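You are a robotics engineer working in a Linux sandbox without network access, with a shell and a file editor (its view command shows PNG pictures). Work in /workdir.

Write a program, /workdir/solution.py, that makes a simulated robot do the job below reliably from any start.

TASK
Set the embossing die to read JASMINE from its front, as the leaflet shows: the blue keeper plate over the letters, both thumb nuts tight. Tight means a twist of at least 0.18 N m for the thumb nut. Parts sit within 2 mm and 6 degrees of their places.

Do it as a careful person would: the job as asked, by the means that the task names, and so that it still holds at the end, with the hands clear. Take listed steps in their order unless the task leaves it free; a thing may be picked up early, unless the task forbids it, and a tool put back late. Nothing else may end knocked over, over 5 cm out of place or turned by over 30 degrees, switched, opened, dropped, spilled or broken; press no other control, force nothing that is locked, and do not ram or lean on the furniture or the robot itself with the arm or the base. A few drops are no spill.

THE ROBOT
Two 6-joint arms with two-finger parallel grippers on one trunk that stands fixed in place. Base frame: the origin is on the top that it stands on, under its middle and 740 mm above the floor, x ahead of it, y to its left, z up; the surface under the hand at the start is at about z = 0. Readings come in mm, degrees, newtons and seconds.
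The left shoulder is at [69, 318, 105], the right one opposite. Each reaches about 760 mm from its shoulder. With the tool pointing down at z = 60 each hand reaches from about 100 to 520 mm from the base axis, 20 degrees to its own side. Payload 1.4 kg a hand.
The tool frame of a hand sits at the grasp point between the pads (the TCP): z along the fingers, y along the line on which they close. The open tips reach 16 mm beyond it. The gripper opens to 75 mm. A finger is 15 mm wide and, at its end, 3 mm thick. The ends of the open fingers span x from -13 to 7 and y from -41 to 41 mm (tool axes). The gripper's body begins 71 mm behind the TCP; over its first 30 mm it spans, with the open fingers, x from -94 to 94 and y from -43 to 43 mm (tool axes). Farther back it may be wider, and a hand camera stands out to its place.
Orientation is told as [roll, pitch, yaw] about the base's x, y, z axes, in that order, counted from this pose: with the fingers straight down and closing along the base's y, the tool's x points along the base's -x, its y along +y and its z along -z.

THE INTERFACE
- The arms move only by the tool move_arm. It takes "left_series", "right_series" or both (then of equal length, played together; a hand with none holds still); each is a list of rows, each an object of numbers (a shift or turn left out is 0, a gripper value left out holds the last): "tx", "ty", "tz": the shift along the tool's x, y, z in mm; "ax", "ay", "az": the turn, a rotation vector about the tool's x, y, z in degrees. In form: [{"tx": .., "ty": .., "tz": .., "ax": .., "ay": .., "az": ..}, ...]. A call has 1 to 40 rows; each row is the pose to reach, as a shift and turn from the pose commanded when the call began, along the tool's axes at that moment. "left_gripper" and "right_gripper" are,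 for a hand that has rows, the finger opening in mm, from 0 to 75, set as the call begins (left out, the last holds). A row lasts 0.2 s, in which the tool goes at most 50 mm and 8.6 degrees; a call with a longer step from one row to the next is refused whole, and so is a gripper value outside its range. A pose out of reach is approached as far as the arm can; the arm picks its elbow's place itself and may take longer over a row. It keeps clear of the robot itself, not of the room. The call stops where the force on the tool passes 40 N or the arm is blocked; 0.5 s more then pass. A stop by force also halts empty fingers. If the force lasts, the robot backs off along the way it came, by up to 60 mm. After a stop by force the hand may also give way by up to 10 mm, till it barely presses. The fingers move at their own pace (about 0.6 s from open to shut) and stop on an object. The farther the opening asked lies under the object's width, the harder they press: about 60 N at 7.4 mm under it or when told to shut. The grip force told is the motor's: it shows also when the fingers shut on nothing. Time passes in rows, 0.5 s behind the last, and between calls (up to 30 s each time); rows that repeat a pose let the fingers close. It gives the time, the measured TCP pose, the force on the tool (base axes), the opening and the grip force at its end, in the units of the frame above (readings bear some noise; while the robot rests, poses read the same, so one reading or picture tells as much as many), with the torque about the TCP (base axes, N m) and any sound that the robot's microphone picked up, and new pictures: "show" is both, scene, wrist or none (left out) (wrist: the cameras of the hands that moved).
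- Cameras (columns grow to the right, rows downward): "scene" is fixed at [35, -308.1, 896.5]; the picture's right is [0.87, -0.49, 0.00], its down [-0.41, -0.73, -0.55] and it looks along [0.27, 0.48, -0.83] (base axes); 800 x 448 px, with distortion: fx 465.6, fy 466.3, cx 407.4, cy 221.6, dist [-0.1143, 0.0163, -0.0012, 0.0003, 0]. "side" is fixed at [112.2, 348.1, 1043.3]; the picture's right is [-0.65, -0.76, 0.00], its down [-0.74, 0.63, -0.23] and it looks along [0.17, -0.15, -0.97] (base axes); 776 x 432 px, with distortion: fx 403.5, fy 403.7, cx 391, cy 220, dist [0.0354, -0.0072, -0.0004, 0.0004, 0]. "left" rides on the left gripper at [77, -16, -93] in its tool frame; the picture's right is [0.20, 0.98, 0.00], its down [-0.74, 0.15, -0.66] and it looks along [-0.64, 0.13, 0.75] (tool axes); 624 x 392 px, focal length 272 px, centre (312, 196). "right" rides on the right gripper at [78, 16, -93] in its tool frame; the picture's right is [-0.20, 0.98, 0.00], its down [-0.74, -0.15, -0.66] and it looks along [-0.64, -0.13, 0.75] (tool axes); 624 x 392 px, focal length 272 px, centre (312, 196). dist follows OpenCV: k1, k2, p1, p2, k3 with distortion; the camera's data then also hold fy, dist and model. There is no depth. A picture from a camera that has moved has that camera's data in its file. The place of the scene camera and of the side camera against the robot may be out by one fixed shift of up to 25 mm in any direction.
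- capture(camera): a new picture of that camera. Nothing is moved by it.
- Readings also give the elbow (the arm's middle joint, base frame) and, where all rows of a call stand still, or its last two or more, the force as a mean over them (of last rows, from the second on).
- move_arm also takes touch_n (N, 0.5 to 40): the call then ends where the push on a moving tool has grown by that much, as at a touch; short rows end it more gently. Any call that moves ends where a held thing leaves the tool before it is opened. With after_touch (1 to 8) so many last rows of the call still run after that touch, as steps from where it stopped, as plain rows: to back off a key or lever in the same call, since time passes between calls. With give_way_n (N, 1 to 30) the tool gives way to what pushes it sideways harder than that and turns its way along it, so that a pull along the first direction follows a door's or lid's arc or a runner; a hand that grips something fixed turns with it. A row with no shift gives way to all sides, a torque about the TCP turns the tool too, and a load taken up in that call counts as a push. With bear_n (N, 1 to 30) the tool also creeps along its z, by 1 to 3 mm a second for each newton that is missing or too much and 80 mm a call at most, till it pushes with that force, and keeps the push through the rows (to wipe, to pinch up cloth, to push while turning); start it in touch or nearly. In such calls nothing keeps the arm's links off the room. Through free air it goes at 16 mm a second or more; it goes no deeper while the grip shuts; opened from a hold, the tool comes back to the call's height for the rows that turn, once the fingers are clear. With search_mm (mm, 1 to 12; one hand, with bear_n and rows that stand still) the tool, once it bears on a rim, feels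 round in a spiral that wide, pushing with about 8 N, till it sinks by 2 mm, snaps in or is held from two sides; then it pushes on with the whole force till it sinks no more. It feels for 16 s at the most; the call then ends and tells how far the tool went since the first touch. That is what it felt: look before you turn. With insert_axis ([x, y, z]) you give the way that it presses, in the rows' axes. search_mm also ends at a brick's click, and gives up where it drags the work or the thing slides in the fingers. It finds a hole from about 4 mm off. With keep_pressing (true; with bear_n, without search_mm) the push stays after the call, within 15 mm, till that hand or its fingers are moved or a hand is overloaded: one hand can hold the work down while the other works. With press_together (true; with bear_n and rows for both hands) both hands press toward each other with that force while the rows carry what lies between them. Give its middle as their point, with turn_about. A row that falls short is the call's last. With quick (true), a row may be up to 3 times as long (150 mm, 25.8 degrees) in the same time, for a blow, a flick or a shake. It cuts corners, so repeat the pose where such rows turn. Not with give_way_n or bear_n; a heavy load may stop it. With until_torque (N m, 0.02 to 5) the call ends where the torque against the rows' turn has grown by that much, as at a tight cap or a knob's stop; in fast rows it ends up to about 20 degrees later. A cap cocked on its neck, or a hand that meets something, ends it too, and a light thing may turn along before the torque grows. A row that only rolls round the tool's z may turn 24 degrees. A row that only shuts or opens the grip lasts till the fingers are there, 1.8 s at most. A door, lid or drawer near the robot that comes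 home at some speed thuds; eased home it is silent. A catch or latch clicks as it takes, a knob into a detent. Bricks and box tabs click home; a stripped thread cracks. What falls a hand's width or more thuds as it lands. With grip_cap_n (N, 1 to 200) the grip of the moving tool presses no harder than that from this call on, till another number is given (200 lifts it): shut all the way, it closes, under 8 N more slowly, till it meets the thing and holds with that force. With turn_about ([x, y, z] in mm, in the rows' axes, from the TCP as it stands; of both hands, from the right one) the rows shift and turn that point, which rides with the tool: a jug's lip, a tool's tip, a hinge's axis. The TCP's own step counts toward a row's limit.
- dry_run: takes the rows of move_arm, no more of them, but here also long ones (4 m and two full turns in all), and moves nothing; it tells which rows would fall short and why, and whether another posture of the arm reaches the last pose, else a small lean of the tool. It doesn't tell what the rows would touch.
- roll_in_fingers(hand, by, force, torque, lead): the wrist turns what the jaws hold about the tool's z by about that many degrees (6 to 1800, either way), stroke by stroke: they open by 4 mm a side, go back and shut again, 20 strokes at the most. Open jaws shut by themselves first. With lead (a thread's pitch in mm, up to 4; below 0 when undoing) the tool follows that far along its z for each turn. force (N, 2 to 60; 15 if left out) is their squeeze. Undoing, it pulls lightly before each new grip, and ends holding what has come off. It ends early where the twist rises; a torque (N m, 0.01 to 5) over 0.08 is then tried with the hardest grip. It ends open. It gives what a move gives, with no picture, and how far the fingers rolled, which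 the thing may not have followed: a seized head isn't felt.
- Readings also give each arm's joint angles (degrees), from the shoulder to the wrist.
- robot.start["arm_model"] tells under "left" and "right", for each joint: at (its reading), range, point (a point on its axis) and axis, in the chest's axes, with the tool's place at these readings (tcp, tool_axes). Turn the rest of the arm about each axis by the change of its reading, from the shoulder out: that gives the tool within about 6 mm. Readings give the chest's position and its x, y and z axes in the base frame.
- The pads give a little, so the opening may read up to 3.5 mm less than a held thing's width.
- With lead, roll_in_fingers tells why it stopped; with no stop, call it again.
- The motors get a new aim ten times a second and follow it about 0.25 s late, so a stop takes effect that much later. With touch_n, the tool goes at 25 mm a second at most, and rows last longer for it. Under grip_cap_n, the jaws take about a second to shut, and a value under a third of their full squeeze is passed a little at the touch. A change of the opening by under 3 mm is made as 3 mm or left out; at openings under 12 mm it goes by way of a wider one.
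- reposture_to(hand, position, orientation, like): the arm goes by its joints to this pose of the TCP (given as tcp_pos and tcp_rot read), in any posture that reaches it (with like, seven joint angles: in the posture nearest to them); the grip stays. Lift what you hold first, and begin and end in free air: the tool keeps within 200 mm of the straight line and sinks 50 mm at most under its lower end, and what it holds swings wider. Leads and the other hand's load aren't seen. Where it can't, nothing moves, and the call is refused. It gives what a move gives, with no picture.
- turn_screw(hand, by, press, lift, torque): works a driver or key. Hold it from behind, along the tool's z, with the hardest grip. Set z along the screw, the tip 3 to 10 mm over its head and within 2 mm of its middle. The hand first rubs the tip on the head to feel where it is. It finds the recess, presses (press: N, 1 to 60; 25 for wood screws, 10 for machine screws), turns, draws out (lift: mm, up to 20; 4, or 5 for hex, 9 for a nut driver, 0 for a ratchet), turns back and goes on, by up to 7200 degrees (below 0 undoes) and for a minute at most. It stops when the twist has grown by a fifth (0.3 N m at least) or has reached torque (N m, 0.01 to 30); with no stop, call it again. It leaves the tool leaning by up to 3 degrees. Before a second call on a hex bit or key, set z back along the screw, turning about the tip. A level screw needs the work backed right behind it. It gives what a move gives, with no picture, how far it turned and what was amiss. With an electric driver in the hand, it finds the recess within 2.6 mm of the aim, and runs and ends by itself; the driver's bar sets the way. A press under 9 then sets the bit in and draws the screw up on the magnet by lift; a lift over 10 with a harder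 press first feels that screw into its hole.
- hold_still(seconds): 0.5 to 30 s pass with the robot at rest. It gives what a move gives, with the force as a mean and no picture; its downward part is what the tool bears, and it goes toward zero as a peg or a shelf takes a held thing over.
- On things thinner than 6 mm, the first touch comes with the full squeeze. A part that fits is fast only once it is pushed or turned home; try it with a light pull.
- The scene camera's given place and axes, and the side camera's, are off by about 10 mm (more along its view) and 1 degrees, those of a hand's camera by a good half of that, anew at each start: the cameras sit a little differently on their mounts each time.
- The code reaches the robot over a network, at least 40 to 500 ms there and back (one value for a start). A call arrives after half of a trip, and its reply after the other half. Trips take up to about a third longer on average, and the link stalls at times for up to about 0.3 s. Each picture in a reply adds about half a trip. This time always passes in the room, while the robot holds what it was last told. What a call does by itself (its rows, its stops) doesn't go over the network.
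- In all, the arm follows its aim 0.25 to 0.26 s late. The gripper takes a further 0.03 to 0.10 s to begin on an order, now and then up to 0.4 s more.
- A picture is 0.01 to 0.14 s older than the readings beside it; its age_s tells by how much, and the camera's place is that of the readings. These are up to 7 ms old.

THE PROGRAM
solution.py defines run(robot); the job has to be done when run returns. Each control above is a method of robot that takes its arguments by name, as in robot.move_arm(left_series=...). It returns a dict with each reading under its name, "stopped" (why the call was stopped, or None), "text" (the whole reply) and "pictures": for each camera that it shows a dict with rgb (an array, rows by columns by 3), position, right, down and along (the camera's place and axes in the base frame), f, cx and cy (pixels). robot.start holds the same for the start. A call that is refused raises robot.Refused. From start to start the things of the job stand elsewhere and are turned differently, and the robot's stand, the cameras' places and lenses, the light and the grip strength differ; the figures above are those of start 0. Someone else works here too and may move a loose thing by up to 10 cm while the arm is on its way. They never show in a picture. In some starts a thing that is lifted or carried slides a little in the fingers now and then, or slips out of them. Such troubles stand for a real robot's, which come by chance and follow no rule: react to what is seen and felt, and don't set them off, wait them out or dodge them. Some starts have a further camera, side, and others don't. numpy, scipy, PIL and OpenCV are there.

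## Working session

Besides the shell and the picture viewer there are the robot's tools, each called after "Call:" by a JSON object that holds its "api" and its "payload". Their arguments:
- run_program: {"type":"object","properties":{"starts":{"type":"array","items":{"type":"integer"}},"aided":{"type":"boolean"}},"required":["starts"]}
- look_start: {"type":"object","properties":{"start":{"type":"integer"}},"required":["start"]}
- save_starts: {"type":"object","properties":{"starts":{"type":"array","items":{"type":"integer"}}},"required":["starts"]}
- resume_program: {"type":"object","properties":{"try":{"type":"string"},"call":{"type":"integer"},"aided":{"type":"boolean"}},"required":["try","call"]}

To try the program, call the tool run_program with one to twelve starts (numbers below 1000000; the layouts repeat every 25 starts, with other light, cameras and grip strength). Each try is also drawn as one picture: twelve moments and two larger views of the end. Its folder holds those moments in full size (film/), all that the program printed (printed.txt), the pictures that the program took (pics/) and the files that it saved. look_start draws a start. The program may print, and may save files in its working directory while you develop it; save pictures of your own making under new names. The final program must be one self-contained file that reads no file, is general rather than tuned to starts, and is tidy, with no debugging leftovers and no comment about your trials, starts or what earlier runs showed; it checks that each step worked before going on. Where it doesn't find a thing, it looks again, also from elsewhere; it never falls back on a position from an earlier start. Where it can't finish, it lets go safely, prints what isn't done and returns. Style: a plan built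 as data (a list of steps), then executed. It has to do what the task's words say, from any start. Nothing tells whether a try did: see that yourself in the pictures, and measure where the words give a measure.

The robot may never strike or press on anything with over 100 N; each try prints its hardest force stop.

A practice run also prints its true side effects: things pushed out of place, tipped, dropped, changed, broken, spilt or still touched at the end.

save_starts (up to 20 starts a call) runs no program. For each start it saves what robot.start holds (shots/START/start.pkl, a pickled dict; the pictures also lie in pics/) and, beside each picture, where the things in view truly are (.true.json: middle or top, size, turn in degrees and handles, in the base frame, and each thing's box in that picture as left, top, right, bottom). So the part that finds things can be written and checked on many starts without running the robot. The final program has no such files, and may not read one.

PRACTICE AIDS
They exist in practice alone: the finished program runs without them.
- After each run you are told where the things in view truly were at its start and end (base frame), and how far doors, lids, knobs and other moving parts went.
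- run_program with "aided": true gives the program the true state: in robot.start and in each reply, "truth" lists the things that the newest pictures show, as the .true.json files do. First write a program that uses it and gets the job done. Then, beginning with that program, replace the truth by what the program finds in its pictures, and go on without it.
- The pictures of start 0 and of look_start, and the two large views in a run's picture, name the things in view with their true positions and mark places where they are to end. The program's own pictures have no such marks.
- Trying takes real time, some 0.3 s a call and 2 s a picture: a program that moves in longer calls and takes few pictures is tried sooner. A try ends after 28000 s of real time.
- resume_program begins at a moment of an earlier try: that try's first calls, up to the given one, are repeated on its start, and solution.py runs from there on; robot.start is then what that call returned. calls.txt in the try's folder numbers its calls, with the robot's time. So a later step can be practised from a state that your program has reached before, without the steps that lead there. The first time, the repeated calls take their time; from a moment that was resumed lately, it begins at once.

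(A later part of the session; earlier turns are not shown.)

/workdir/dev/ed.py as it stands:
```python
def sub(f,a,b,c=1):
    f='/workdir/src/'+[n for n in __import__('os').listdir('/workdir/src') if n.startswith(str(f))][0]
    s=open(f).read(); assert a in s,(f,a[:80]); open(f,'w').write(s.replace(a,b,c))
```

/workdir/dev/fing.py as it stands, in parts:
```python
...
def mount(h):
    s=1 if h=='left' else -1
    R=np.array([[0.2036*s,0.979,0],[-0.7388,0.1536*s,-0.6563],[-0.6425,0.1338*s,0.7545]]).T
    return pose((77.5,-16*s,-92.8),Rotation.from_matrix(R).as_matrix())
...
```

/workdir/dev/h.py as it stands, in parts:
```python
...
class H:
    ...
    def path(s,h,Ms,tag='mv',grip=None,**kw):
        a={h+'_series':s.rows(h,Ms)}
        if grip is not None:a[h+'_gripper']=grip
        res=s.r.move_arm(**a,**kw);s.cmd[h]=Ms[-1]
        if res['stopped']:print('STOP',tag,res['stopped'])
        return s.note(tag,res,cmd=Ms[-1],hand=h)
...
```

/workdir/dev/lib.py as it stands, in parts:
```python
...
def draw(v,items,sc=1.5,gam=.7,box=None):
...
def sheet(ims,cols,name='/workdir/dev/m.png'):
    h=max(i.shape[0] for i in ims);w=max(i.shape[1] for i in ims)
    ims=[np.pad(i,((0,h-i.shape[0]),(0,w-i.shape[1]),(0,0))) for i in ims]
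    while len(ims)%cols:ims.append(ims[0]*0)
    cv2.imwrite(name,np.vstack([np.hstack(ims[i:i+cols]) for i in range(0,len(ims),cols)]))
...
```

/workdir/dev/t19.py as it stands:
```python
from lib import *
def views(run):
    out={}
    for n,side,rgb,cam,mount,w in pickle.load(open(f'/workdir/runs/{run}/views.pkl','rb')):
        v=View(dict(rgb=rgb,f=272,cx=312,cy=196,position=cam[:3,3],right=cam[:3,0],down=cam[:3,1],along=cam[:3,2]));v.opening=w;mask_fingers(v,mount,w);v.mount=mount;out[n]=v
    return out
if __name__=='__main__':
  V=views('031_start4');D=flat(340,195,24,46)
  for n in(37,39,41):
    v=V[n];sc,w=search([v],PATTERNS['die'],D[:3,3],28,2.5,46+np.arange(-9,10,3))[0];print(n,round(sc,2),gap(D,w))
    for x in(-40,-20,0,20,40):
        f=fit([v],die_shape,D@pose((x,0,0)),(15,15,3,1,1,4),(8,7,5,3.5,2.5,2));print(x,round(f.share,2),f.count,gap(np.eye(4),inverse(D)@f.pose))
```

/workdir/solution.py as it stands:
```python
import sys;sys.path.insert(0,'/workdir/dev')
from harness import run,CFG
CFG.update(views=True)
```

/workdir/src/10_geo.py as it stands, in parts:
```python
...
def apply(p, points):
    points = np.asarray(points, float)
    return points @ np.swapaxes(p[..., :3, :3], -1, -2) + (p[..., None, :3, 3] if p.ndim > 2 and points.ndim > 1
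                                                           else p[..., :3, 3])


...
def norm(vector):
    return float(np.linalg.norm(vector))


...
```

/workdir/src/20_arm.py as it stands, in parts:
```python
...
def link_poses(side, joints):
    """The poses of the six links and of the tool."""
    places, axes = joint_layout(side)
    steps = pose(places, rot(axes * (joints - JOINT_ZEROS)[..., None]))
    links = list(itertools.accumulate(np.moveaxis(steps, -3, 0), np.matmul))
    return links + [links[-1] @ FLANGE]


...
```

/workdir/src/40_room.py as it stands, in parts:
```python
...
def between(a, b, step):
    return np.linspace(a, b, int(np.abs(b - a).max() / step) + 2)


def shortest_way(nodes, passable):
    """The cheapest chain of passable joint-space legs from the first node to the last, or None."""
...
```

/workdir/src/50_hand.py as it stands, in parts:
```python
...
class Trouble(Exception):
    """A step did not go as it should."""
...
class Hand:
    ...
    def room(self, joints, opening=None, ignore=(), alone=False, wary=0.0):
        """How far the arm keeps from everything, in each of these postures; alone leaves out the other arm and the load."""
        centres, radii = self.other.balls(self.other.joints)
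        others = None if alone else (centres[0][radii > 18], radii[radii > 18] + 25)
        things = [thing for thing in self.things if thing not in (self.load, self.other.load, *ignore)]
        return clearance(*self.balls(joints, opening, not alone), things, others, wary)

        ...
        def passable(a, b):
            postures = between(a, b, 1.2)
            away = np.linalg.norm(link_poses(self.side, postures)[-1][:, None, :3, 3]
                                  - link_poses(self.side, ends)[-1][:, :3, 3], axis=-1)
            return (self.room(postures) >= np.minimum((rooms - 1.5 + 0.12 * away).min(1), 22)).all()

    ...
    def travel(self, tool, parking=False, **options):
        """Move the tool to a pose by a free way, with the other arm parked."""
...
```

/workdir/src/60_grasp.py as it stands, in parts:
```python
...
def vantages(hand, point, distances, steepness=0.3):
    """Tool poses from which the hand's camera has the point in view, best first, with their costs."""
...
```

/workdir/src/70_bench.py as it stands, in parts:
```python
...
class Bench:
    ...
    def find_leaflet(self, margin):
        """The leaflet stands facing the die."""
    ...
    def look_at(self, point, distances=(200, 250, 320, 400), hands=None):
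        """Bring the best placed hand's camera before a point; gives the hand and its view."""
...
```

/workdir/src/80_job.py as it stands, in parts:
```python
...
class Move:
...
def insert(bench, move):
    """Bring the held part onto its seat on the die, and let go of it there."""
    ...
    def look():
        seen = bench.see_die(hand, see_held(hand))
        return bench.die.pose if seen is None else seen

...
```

```bash
cd /workdir && cat > /tmp/e5.py <<'EOF'
import sys;sys.path.insert(0,'/workdir/dev')
from ed import sub
sub(70,'self.glimpses, self.close_views, self.faces = [], [], {}','self.glimpses, self.faces = [], {}')
sub(70,'''        views = [*self.views.values(), *self.close_views]
''','''        views = list(self.views.values())
''')
sub(70,'''                self.close_views += [view] * (len(been) > 3)
''','')
sub(90,'bench.find_leaflet(20)','bench.find_leaflet(20 if len(bench.views) > 1 else 30)')
sub(50,'''        def passable(a, b):
            postures = between(a, b, 1.2)
            away = np.linalg.norm(link_poses(self.side, postures)[-1][:, None, :3, 3]
                                  - link_poses(self.side, ends)[-1][:, :3, 3], axis=-1)
            return (self.room(postures) >= np.minimum((rooms - 1.5 + 0.12 * away).min(1), 22)).all()

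        if passable(*ends):
''','''        def passable(a, b, wanted=22):
            postures = between(a, b, 1.2)
            away = np.linalg.norm(link_poses(self.side, postures)[-1][:, None, :3, 3]
                                  - link_poses(self.side, ends)[-1][:, :3, 3], axis=-1)
            return (self.room(postures) >= np.minimum((rooms - 1.5 + wanted * away / 180).min(1), wanted)).all()

        if passable(*ends):
''')
sub(50,'''            nodes += [(joints[0], *bend, 90, joints[5]) for bend in ((-25, 135, 60), (-10, 90, 70), (15, 55, 70))]
''','''            nodes += [(joints[0], *bend, 90, joints[5])
                      for bend in ((-25, 135, 60), (-10, 90, 70), (15, 55, 70), (-15, 65, 65), (-30, 70, 45))]
''')
sub(50,'''        way = shortest_way(np.vstack([ends[0], nodes[self.room(nodes) > 0], goal]), passable)
        if way is None:
            raise Trouble(f"the {self.side} arm finds no free way")
        return way
''','''        nodes = np.vstack([ends[0], nodes[self.room(nodes) > min(0, rooms.min())], goal])
        for wanted in (22, 7):
            way = shortest_way(nodes, functools.partial(passable, wanted=wanted))
            if way is not None:
                return way
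        raise Unreachable(f"the {self.side} arm finds no free way")
''')
sub(50,'''def levers(side,''','''class Unreachable(Trouble):
    """An arm cannot get to a pose, and has not set out."""


def levers(side,''')
sub(50,'raise Trouble(f"the {self.side} arm cannot reach that far")','raise Unreachable(f"the {self.side} arm cannot reach that far")',2)
sub(10,'import itertools','import functools\nimport itertools')
sub(70,'''        options = [(costs[0] + 0.3 * hand.parked + hand.doubt / 3, hand, tools[0])
                   for hand in hands or self.hands if not hand.load
                   for tools, costs in [vantages(hand, point, distances)] if len(tools)]
        if not options:
            return None, None
        _, hand, tool = min(options, key=lambda option: option[0])
        hand.travel(tool, opening=75)
        if hand.mount is hand.told_mount:
            hand.learn_mount()
        return hand, hand.look()
''','''        options = [(cost + 0.3 * hand.parked + hand.doubt / 3, hand, tool) for hand in self.hands if not hand.load
                   for tool, cost in zip(*vantages(hand, point, distances))
                   if away_from is None or norm(apply(tool, hand.mount[:3, 3]) - away_from) > 0.8 * distances[0]]
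        for _, hand, tool in sorted(options, key=lambda option: option[0])[:30:6]:
            with contextlib.suppress(Unreachable):
                return hand, hand.look_from(tool)
        return None, None
''')
sub(70,'''    def look_at(self, point, distances=(200, 250, 320, 400), hands=None):
        """Bring the best placed hand's camera before a point; gives the hand and its view."""''','''    def look_at(self, point, distances, away_from=None):
        """Bring the best placed hand's camera before a point, but not close to away_from; gives the hand and its view."""''')
sub(70,'''            hand.travel(tools[order[5 * (k - len(been)) % len(order)]], opening=75)
            if hand.mount is hand.told_mount:
                hand.learn_mount()
            view = hand.look()
''','''            try:
                view = hand.look_from(tools[order[5 * (k - len(been)) % len(order)]])
            except Unreachable:
                continue
''')
sub(50,'''    def learn_mount(self):''','''    def look_from(self, tool):
        self.travel(tool, opening=75)
        if self.mount is self.told_mount:
            self.learn_mount()
        return self.look()

    def learn_mount(self):''')
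EOF
python3 /tmp/e5.py; cd dev; OMP_NUM_THREADS=1 python3 t30.py 15 26 51 65 20 22; cat > t34.py <<'EOF'
from t19 import *
ims=[]
for run,ns in(('036_start47',(70,75,77)),('036_start35',(229,234,236))):
    V=views(run)
    for n in ns:ims.append(draw(V[n],[],1,.7))
sheet(ims,3)
EOF
rm -f m.png; python3 t34.py
```

```text
15 ok 5 l [388. 221. 124.] room -5 r [ 397. -296.  121.] room 53
26 ok 5 l [388. 221. 124.] room -2 r [ 397. -296.  121.] room 53
51 ok 5 l [388. 220. 124.] room 21 r [ 397. -296.  121.] room 53
65 FAIL the left arm finds no free way l [388. 221. 125.] room -10 r [ 397. -296.  121.] room 53
20 ok 5 l [296. 378. 129.] room -79 r [ 398. -296.  121.] room 53
22 ok 5 l [160. 541. 126.] room 53 r [ 399. -300.  129.] room -88
```

View /workdir/dev/m.png

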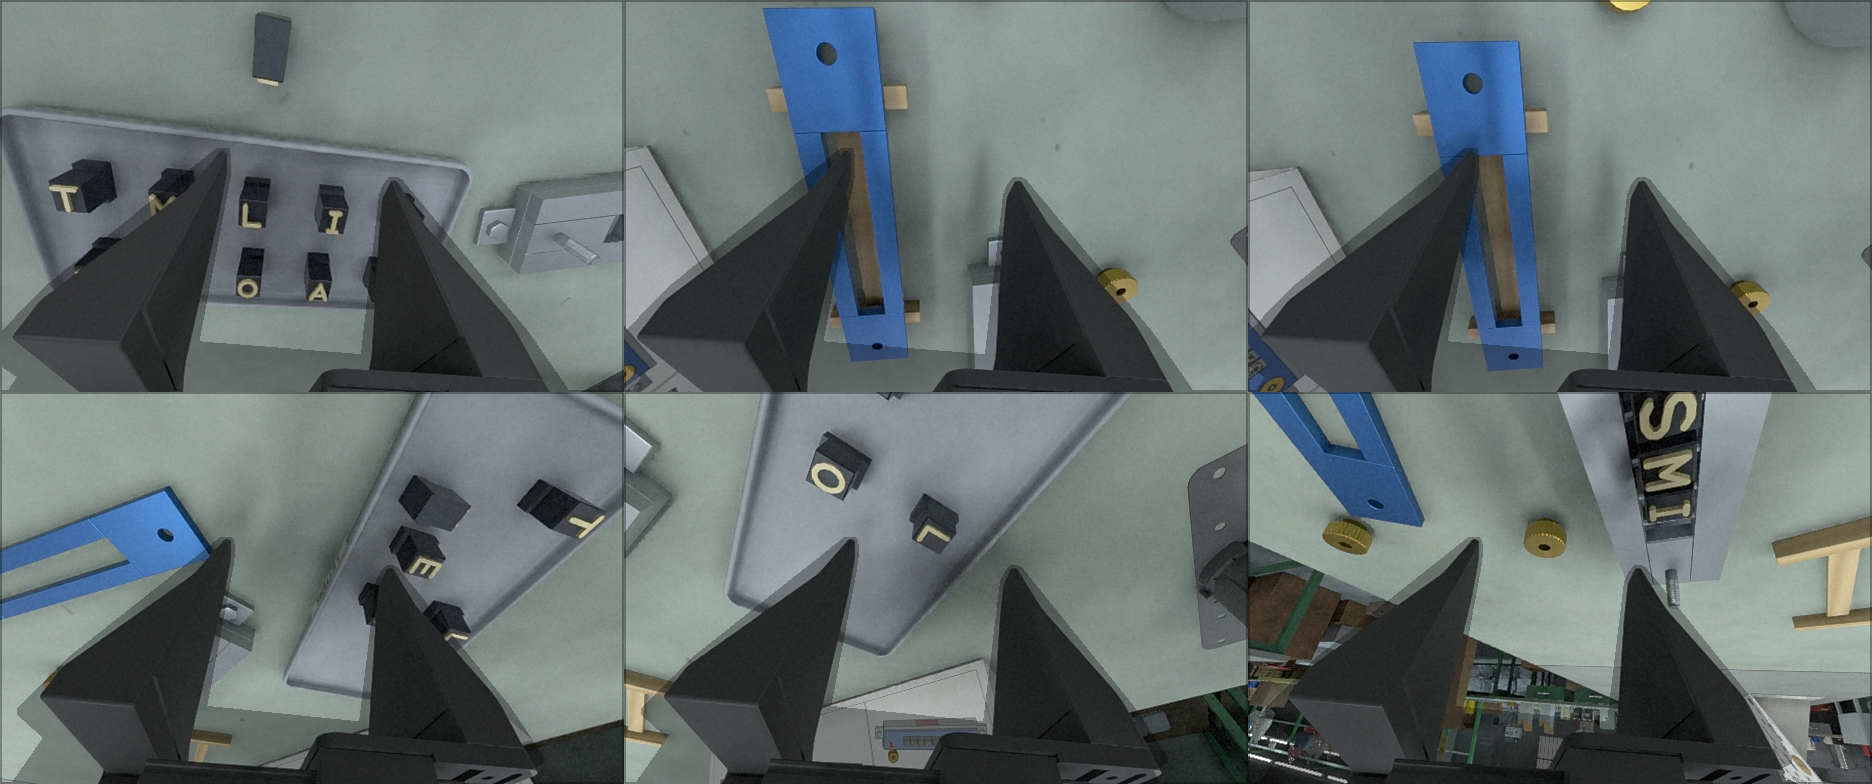

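```bash
cd /workdir; ls; ls src dev; wc -l src/*; cat build.sh
```

```text
build.sh
dev
pics
runs
shots
solution.py
src
start0
dev:
__pycache__
blk.pkl
c1.png
c2.png
crop.py
d0.py
d1.py
dbg.py
dies.pkl
dies2.pkl
dims.py
ed.py
f_left.png
f_right.png
fing.pkl
fing.py
fing2.py
h.py
harness.py
k0.py
kin.py
lay.py
layouts.pkl
lib.py
m.png
m2.png
mont.py
ov.py
ov0.png
ov1.png
ov2.png
sumry.py
t1.py
t10.py
t11.py
t12.py
t13.py
t14.py
t15.py
t16.py
t17.py
t18.py
t19.py
t2.py
t20.py
t21.py
t22.py
t23.py
t24.py
t25.py
t26.py
t27.py
t28.py
t29.py
t3.out
t3.py
t30.py
t31.py
t32.py
t33.py
t34.py
t4.py
t5.py
t5b.py
t6.py
t7.py
t8.py
t9.py
v0.py
x1.py
x10.py
x11.py
x12.py
x2.py
x3.py
x4.py
x5.py
x6.py
x7.py
x8.py
x9.py

src:
00_head.py
10_geo.py
20_arm.py
30_view.py
32_edges.py
34_shapes.py
35_patterns.py
36_fingers.py
40_room.py
50_hand.py
60_grasp.py
70_bench.py
80_job.py
90_plan.py
     7 src/00_head.py
    91 src/10_geo.py
    44 src/20_arm.py
   119 src/30_view.py
   132 src/32_edges.py
   145 src/34_shapes.py
    33 src/35_patterns.py
    53 src/36_fingers.py
   108 src/40_room.py
   334 src/50_hand.py
   106 src/60_grasp.py
   330 src/70_bench.py
   399 src/80_job.py
   149 src/90_plan.py
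  2050 total
#!/bin/sh
# build.sh final -> self-contained solution.py ; build.sh dev "CFG args" -> harness
cd /workdir
if [ "$1" = final ]; then cat src/*.py > solution.py; else
printf "import sys;sys.path.insert(0,'/workdir/dev')\nfrom harness import run,CFG\nCFG.update(%s)\n" "${2:-views=True}" > solution.py; fi
```

```bash
cd /workdir/src; cat 00_head.py 10_geo.py 20_arm.py 30_view.py 32_edges.py
```

```text
"""Sets the embossing die to read JASMINE, lays the keeper plate over the letters and tightens both thumb nuts.

The fixed cameras give rough places, and the hands' cameras the exact ones. The bolted-down die serves to learn how far
the arms' readings are off. The plan is a list of steps (SURVEY and assembly, at the end of the file); each step checks
its own result and is tried again after a trouble.
"""

import contextlib
import functools
import itertools

import cv2
import numpy as np
from scipy.optimize import least_squares, linear_sum_assignment
from scipy.sparse.csgraph import dijkstra
from scipy.spatial.transform import Rotation

# ---------------------------------------------------------------- poses (mm, degrees, 4 x 4 matrices, also in stacks)

UP = np.array([0.0, 0.0, 1.0])
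TOOL_DOWN = np.diag([-1.0, 1.0, -1.0])


def rot(vector):
    vector = np.radians(np.asarray(vector, float))
    angle = np.linalg.norm(vector, axis=-1)[..., None, None] + 1e-12
    cross = np.zeros(vector.shape + (3,))
    cross[..., [2, 0, 1], [1, 2, 0]], cross[..., [1, 2, 0], [2, 0, 1]] = vector, -vector
    return np.eye(3) + np.sin(angle) / angle * cross + (1 - np.cos(angle)) / angle ** 2 * cross @ cross


def rot_vector(matrix):
    matrix = matrix[..., :3, :3]
    return np.degrees(Rotation.from_matrix(matrix.reshape(-1, 3, 3)).as_rotvec()).reshape(matrix.shape[:-1])


def pose(position=(0, 0, 0), axes=np.eye(3)):
    result = np.zeros(np.broadcast_shapes(np.shape(position)[:-1], np.shape(axes)[:-2]) + (4, 4))
    result[..., :3, :3], result[..., :3, 3], result[..., 3, 3] = axes, position, 1
    return result


def flat(x, y, z, yaw=0.0):
    """A level pose."""
    return pose(np.stack(np.broadcast_arrays(x, y, z), -1), rot(np.multiply.outer(yaw, UP)))


def inverse(p):
    return np.linalg.inv(p)


def apply(p, points):
    points = np.asarray(points, float)
    return points @ np.swapaxes(p[..., :3, :3], -1, -2) + (p[..., None, :3, 3] if p.ndim > 2 and points.ndim > 1
                                                           else p[..., :3, 3])


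def shifted(p, shift):
    """The pose moved along the base's axes."""
    return pose(p[..., :3, 3] + np.asarray(shift, float), p[..., :3, :3])


def nudge(step):
    """The small pose for six numbers: a shift and a rotation vector."""
    return pose(step[..., :3], rot(step[..., 3:6]))


def gap(a, b):
    """Shift and turn, along the base's axes, that lead from pose a to pose b."""
    turn = rot_vector(b[..., :3, :3] @ np.swapaxes(a[..., :3, :3], -1, -2))
    return np.concatenate([b[..., :3, 3] - a[..., :3, 3], turn], -1)


def moved(p, step):
    """The pose after a shift and a turn about its own origin, both along the base's axes."""
    return pose(p[..., :3, 3] + step[..., :3], rot(step[..., 3:6]) @ p[..., :3, :3])


def yaw_of(p):
    return np.degrees(np.arctan2(p[1, 0], p[0, 0]))


def lean_of(p):
    return np.degrees(np.arccos(np.clip(p[2, 2], -1, 1)))


def wrap(angle, period=360.0):
    return (angle + period / 2) % period - period / 2


def norm(vector):
    return float(np.linalg.norm(vector))


def grid(xs, ys, z):
    return np.array([(x, y, z) for x in xs for y in ys], float)


# ---------------------------------------------------------------- the arms' geometry

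SIDES = {"left": 1, "right": -1}
JOINT_LIMITS = np.array([[-148, 173], [-88, 118], [2, 175], [-88, 88], [2, 178], [-118, 118]], float)
JOINT_ZEROS = np.array([0, 0, 90, 0, 90, 0.0])
FLANGE = pose((131, 0, -44), np.array([[0, 0, 1], [0, 1, 0], [-1, 0, 0]]))


def joint_layout(side):
    """Where each joint sits on the link before it, and its axis."""
    s = SIDES[side]
    return (np.array([(60, 300 * s, 105), (20, 0, 0), (0, 0, 264), (245, 0, 60), (74, 0, 0), (35.3, 0, 0)]),
            np.array([(0, 0, -s), (0, 1, 0), (0, 1, 0), (0, 1, 0), (0, 0, s), (-s, 0, 0)], float))


def link_poses(side, joints):
    """The poses of the six links and of the tool."""
    places, axes = joint_layout(side)
    steps = pose(places, rot(axes * (joints - JOINT_ZEROS)[..., None]))
    links = list(itertools.accumulate(np.moveaxis(steps, -3, 0), np.matmul))
    return links + [links[-1] @ FLANGE]


def solve_joints(side, tool):
    """The joint angles, elbow up, for a pose of the tool; NaN where it is out of reach."""
    s, x, z = SIDES[side], tool[..., :3, 0], tool[..., :3, 2]
    wrist = tool[..., :3, 3] - 166.3 * z - 44 * x - joint_layout(side)[0][0]
    swing = np.arctan2(wrist[..., 1], wrist[..., 0])
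    outward = np.stack([np.cos(swing), np.sin(swing), 0 * swing], -1)
    yaw = np.arcsin(np.clip((z * np.cross(UP, outward)).sum(-1), -1, 1))
    pitch = np.arctan2(-z[..., 2], (z * outward).sum(-1))
    out = np.hypot(wrist[..., 0], wrist[..., 1]) - 20 - 74 * np.cos(pitch)
    up = wrist[..., 2] + 74 * np.sin(pitch)
    upper, fore = 264.0, np.hypot(245, 60)
    cosine = (out ** 2 + up ** 2 - upper ** 2 - fore ** 2) / (2 * upper * fore)
    bend = np.arccos(np.where(np.abs(cosine) <= 1, cosine, np.nan))
    shoulder = np.arctan2(out, up) - np.arctan2(fore * np.sin(bend), upper + fore * np.cos(bend))
    elbow = bend + np.arctan2(60, 245)
    back = np.sin(pitch)[..., None] * outward + np.cos(pitch)[..., None] * UP
    roll = np.arctan2((x * np.cross(back, z)).sum(-1), -(x * back).sum(-1))
    return np.degrees(np.stack([-s * swing, shoulder, elbow, pitch - shoulder - elbow + np.pi / 2,
                                np.pi / 2 + s * yaw, -s * roll], -1))


# ---------------------------------------------------------------- pictures

def ramp(values, low, high):
    return np.clip((values - low) / (high - low), 0, 1).astype(np.float32)


class View:
    """A picture with its camera, and maps that tell how much each pixel looks like each material.
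    Its softened copy has glare as a fourth colour."""

    def __init__(self, picture, camera=None):
        self.rgb = np.asarray(picture["rgb"], np.float32)
        self.focal = np.array([picture["f"], picture.get("fy", picture["f"])], float)
        self.centre = np.array([picture["cx"], picture["cy"]], float) - 0.5
        self.dist = np.resize(np.r_[np.ravel(picture.get("dist", [])), np.zeros(5)], 5)
        told = pose(picture["position"], np.array([picture[k] for k in ("right", "down", "along")]).T)
        self.camera = told if camera is None else camera
        self.clear = np.ones(self.rgb.shape[:2], np.float32)
        self.soft = cv2.GaussianBlur(np.dstack([self.rgb, 100 * ramp(self.rgb[..., 0], 232, 255)]), (0, 0), 0.7)
        self.maps = {}

    def pixels(self, points):
        """Pixels of points that are given in the camera's own axes."""
        depth = np.maximum(points[..., 2], 1e-3)
        x, y = points[..., 0] / depth, points[..., 1] / depth
        if self.dist.any():
            k1, k2, p1, p2, k3 = self.dist
            r = np.minimum(x * x + y * y, 2.0)
            gain = 1 + r * (k1 + r * (k2 + r * k3))
            x, y = x * gain + 2 * p1 * x * y + p2 * (r + 2 * x * x), y * gain + p1 * (r + 2 * y * y) + 2 * p2 * x * y
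        return np.clip(np.stack([x, y], -1) * self.focal + self.centre, -1e4, 1e4)

    def project(self, points):
        return self.pixels(apply(inverse(self.camera), points))

    def on_level(self, pixel, z):
        """Where the ray of a hand camera's pixel meets the level z."""
        ray = self.camera[:3, :3] @ np.r_[(np.asarray(pixel) - self.centre) / self.focal, 1.0]
        return self.camera[:3, 3] + ray * (z - self.camera[2, 3]) / min(ray[2], -1e-3)

    @staticmethod
    def sample(image, pixels):
        pixels = np.asarray(pixels, np.float32)
        table = pixels if pixels.ndim == 3 else pixels.reshape(1, -1, 2)
        values = cv2.remap(image, table, None, cv2.INTER_LINEAR)
        return values if pixels.ndim == 3 else values[0]

    def looks(self, material, points):
        return self.sample(self.map(material), self.project(points))

    def map(self, material):
        if not self.maps:
            self.sort_colours()
        return self.clear if material == "clear" else self.maps[material]

    def sort_colours(self):
        """Colours count against that of the green top, which cancels the camera's cast."""
        log = cv2.GaussianBlur(np.log(self.soft + 10), (0, 0), 0.6)
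        red, blue, light = log[..., 0] - log[..., 1], log[..., 2] - log[..., 1], log[..., 1]
        green = -(red + blue) / 2
        lit = (light > np.percentile(light, 35)) & (np.abs(red - blue) < 0.25) & (green < 0.2)
        top = lit & (green > np.percentile(green[lit], 90) - 0.035)
        red, blue, light = red - np.median(red[top]), blue - np.median(blue[top]), light - np.median(light[top])
        table = 1 - ramp(np.hypot(red, blue), 0.045, 0.11)
        yellow = ramp(red - blue, 0.06, 0.2) * ramp(light, -1.8, -1.3)
        brightest = cv2.dilate(np.where(yellow > 0.5, np.minimum(light, -0.1), -2).astype(np.float32), np.ones((9, 9)))
        glare = self.soft[..., 3] / 100 * ramp(light, 0.05, 0.15)
        plain = (1 - table) * (1 - ramp(np.hypot(red - 0.09, blue - 0.12), 0.14, 0.25))
        maps = {"table": table,
                "grey": plain * ramp(blue - red, -0.04, 0.0) * ramp(light, -1.25, -0.85),
                "paper": plain * ramp(red - blue, -0.03, 0.02) * ramp(light, -0.6, -0.25) - 0.35,
                "blue": ramp(blue - red, 0.35, 0.7),
                "brass": np.maximum(glare, ramp(-blue, 0.3, 0.6) * ramp(-red - 0.45 * blue, -0.25, -0.1) * ramp(red, 0, 0.1)),
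                "red": ramp(red + np.minimum(blue, 0), 0.2, 0.45),
                "dark": 1 - ramp(light, -1.15, -0.6),
                "ink": yellow * ramp(light - brightest, -0.7, -0.2)}
        self.maps = {name: (values * self.clear).astype(np.float32) for name, values in maps.items()}


def search(views, pattern, centre, span, step, yaws, count=1, apart=40.0):
    """The best places [(score, pose)] of a pattern on the level of a centre and within span of it.
    A pattern is a list of (material, weight, points at one height)."""
    reach = int(max(np.linalg.norm(points[:, :2], axis=1).max() for _, _, points in pattern) / step) + 2
    half = np.ceil(np.broadcast_to(span, 2) / step).astype(int)
    xs, ys = (centre[k] + step * np.arange(-half[k] - reach, half[k] + reach + 1) for k in (0, 1))
    cells = np.stack(np.meshgrid(xs, ys, centre[2:], indexing="ij"), -1)[:, :, 0]
    layers = [sum(view.looks(material, cells + points[0, 2] * UP) for view in views) for material, _, points in pattern]
    best = np.full(tuple(2 * half + 1), -np.inf)
    best_yaw = np.zeros_like(best)
    for yaw in yaws:
        score = 0
        for layer, (_, weight, points) in zip(layers, pattern):
            kernel = np.zeros((2 * reach + 1,) * 2, np.float32)
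            at = np.rint(points @ rot((0, 0, yaw)).T / step).astype(int) + reach
            np.add.at(kernel, (at[:, 0], at[:, 1]), weight / len(points))
            score = score + cv2.matchTemplate(layer, kernel, cv2.TM_CCORR)
        best_yaw[score > best] = yaw
        best = np.maximum(best, score)
    xs, ys = xs[reach:-reach], ys[reach:-reach]
    found = []
    for _ in range(count):
        i, j = np.unravel_index(np.argmax(best), best.shape)
        found.append((float(best[i, j]), flat(xs[i], ys[j], centre[2], best_yaw[i, j])))
        best[np.hypot(xs[:, None] - xs[i], ys[None] - ys[j]) < apart] = -np.inf
    return found


def patch(half_x, half_y, z, hole=(0, 0), step=3.0):
    """Points that fill a level rectangle, but for one in its middle."""
    points = grid(*(np.linspace(-h, h, int(2 * h / step) + 1) if h else [0] for h in (half_x, half_y)), z)
    return points[(np.abs(points[:, 0]) >= hole[0]) | (np.abs(points[:, 1]) >= hole[1])]


def ring(inner, outer, z):
    points = patch(outer, outer, z, step=1.5)
    radius = np.linalg.norm(points[:, :2], axis=1)
    return points[(radius >= inner) & (radius <= outer)]


# ---------------------------------------------------------------- fitting a shape's edges to a picture

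LIGHT, GREEN, BLUE, BRASS, ANY = range(5)
CUES = np.array([[0.3, 0.45, 0.25, 0], [-0.6, 1.7, -1.1, 0], [-1, 0, 1, 0], [0.75, 0.15, -0.9, 0.8], [0.3, 0.45, 0.25, 0]])


def edge(a, b, side, cue=LIGHT, step=2.5, weight=1.0):
    """Samples of a straight edge: point, tangent, the way in which the cue rises, cue and weight."""
    a, b = np.array(a, float), np.array(b, float)
    length = norm(b - a)
    count = max(1, int((length - 1.5) / step))
    samples = np.tile([*(a + b) / 2, *(b - a) / length, *side, cue, weight], (count, 1))
    samples[:, :3] += (np.arange(count) - (count - 1) / 2)[:, None] * step * samples[:, 3:6]
    return samples


def rectangle(x0, x1, y0, y1, z, outward, cue=LIGHT, step=2.5, weight=1.0):
    """The four edges of a level rectangle; the cue rises outward (1) or inward (-1)."""
    corners = [(x0, y0, z), (x1, y0, z), (x1, y1, z), (x0, y1, z)]
    sides = outward * np.array([(0, -1, 0), (1, 0, 0), (0, 1, 0), (-1, 0, 0)])
    return np.vstack([edge(corners[k], corners[(k + 1) % 4], sides[k], cue, step, weight) for k in range(4)])


def circle(x, radius, z, outward, cue, count=24, weight=1.0):
    angles = np.arange(count) * 2 * np.pi / count
    return np.array([[x + radius * c, radius * s, z, -s, c, 0, outward * c, outward * s, 0, cue, weight]
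                     for c, s in zip(np.cos(angles), np.sin(angles))])


def flanks(x, radius, z0, z1, eye, outward, cue, step=2.0, weight=1.0):
    """The two outlines of an upright cylinder, seen from eye."""
    toward = np.arctan2(eye[1], eye[0] - x)
    spread = np.arccos(min(1.0, radius / max(np.hypot(eye[1], eye[0] - x), 1e-6)))
    ways = [np.array([np.cos(toward + s * spread), np.sin(toward + s * spread), 0]) for s in (-1, 1)]
    return np.vstack([edge(radius * w + (x, 0, z0), radius * w + (x, 0, z1), outward * w, cue, step, weight)
                      for w in ways])


def behind_boxes(points, eye, boxes, margin=-0.05):
    """Which points are hidden from the eye by boxes (x0, x1, y0, y1, z0, z1)."""
    boxes = np.asarray(boxes, float).reshape(-1, 3, 2)
    rays = eye - points
    rays = np.where(np.abs(rays) < 1e-9, 1e-9, rays)[:, None]
    a, b = (boxes[:, :, 0] - margin - points[:, None]) / rays, (boxes[:, :, 1] + margin - points[:, None]) / rays
    enter, leave = np.minimum(a, b).max(-1), np.maximum(a, b).min(-1)
    return ((enter < leave) & (leave > 0) & (enter < 1)).any(1)


def seek_edges(view, samples, reach):
    """For edge samples in the camera's axes: the pixels where the edge truly lies, its normals there,
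    how plain it is, and how many pixels long a millimetre of it is."""
    at = view.pixels(samples[:, :3])
    along = 10 * (view.pixels(samples[:, :3] + 0.1 * samples[:, 3:6]) - at)
    lengths = np.linalg.norm(along, axis=1) + 1e-12
    along /= lengths[:, None]
    normals = along[:, ::-1] * (1, -1)
    rising = ((view.pixels(samples[:, :3] + 0.1 * samples[:, 6:9]) - at) * normals).sum(1)
    normals *= np.where(rising < 0, -1, 1)[:, None]
    offsets = np.arange(-int(2 * reach) - 2, int(2 * reach) + 3) / 2
    lines = at[:, None] + offsets[None, :, None] * normals[:, None]
    colours = sum(view.sample(view.soft, lines + shift * along[:, None]) for shift in (-1.5, -0.5, 0.5, 1.5)) / 4
    cues = samples[:, 9].astype(int)
    profiles = (colours * CUES[cues][:, None]).sum(-1)
    slopes = (profiles[:, 2:] - profiles[:, :-2]) / (colours[..., :3].mean((1, 2))[:, None] + 25)
    slopes[cues == ANY] = np.abs(slopes[cues == ANY])
    offsets = offsets[2:-2]
    before, middle, after = slopes[:, :-2], slopes[:, 1:-1], slopes[:, 2:]
    peaks = np.where((middle >= before) & (middle > after), np.maximum(middle, 0), 0)
    pick = np.argmax(np.sqrt(peaks) * np.exp(-0.5 * (offsets / reach) ** 2), 1)
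    rows = np.arange(len(pick))
    a, b, c = before[rows, pick], middle[rows, pick], after[rows, pick]
    distance = offsets[pick] + 0.25 * np.clip((a - c) / np.minimum(a - 2 * b + c, -1e-9), -1, 1)
    return at + normals * distance[:, None], normals, peaks[rows, pick], lengths


def placed(samples, p):
    result = samples.copy()
    result[:, :3] = apply(p, samples[:, :3])
    result[:, 3:6], result[:, 6:9] = samples[:, 3:6] @ p[:3, :3].T, samples[:, 6:9] @ p[:3, :3].T
    return result


class Fit:
    """A fitted pose with its information matrix (shift and turn about its origin, base axes),
    the share of edge samples that agree, and their number."""

    def __init__(self, where, information, share, count):
        self.pose, self.information, self.share, self.count = where, information, share, count

    def merit(self):
        return self.count * (2 - 1 / max(self.share, 0.05)) if self.count else -np.inf


def fit(views, shape, guess, spread, reaches=(7, 5, 3.5, 2.5, 2), hidden=None, noise=0.5, start=(0, 0, 0)):
    """Move a shape onto its edges in the views, starting at a point of its guessed pose. shape(eye, view) gives
    the edge samples seen from eye, spread tells how far off the guess may be, hidden(points, eye) what is hidden."""
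    prior = np.diag(1 / np.asarray(spread, float) ** 2) if np.ndim(spread) == 1 else spread
    where, information, agree = guess @ pose(start), np.zeros((6, 6)), np.zeros(0)
    for reach in reaches:
        found = []
        for view in views:
            eye = view.camera[:3, 3]
            samples = shape(apply(inverse(where), eye), view)
            points = apply(where, samples[:, :3])
            keep = view.looks("clear", points) > 0.99
            if hidden is not None:
                keep &= ~hidden(points, eye)
            if keep.sum() > 3:
                samples = samples[keep]
                targets, normals, plain, lengths = seek_edges(view, placed(samples, inverse(view.camera) @ where), reach)
                found.append((view, samples[:, :3], targets, normals, samples[:, 10] * ramp(plain, 0.012, 0.06), lengths))
        if not found:
            break
        weights, lengths = (np.concatenate([f[k] for f in found]) for k in (4, 5))
        for _ in range(4):
            misses, slopes = [], []
            for view, points, targets, across, _, _ in found:
                points = apply(where, points)
                at = view.project(points)
                misses.append(((targets - at) * across).sum(1))
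                slope = np.stack([((view.project(points + 0.01 * axis) - at) * across).sum(1) * 100
                                  for axis in np.eye(3)], 1)
                slopes.append(np.c_[slope, np.radians(np.cross(points - where[:3, 3], slope))])
            misses, slopes = np.concatenate(misses), np.vstack(slopes)
            trust = weights * np.minimum(lengths / 1.5, 1.5) / (1 + (misses / (0.1 + 0.22 * reach)) ** 2) ** 1.5 / noise ** 2
            information = slopes.T @ (slopes * trust[:, None])
            step = np.linalg.solve(information + prior, slopes.T @ (trust * misses) + prior @ gap(where, guess))
            where = moved(where, step)
        agree = (np.abs(misses) < 0.8) & (weights > 0.1)
    return Fit(where, information, float(agree.mean()) if len(agree) else 0.0, int(agree.sum()))
```

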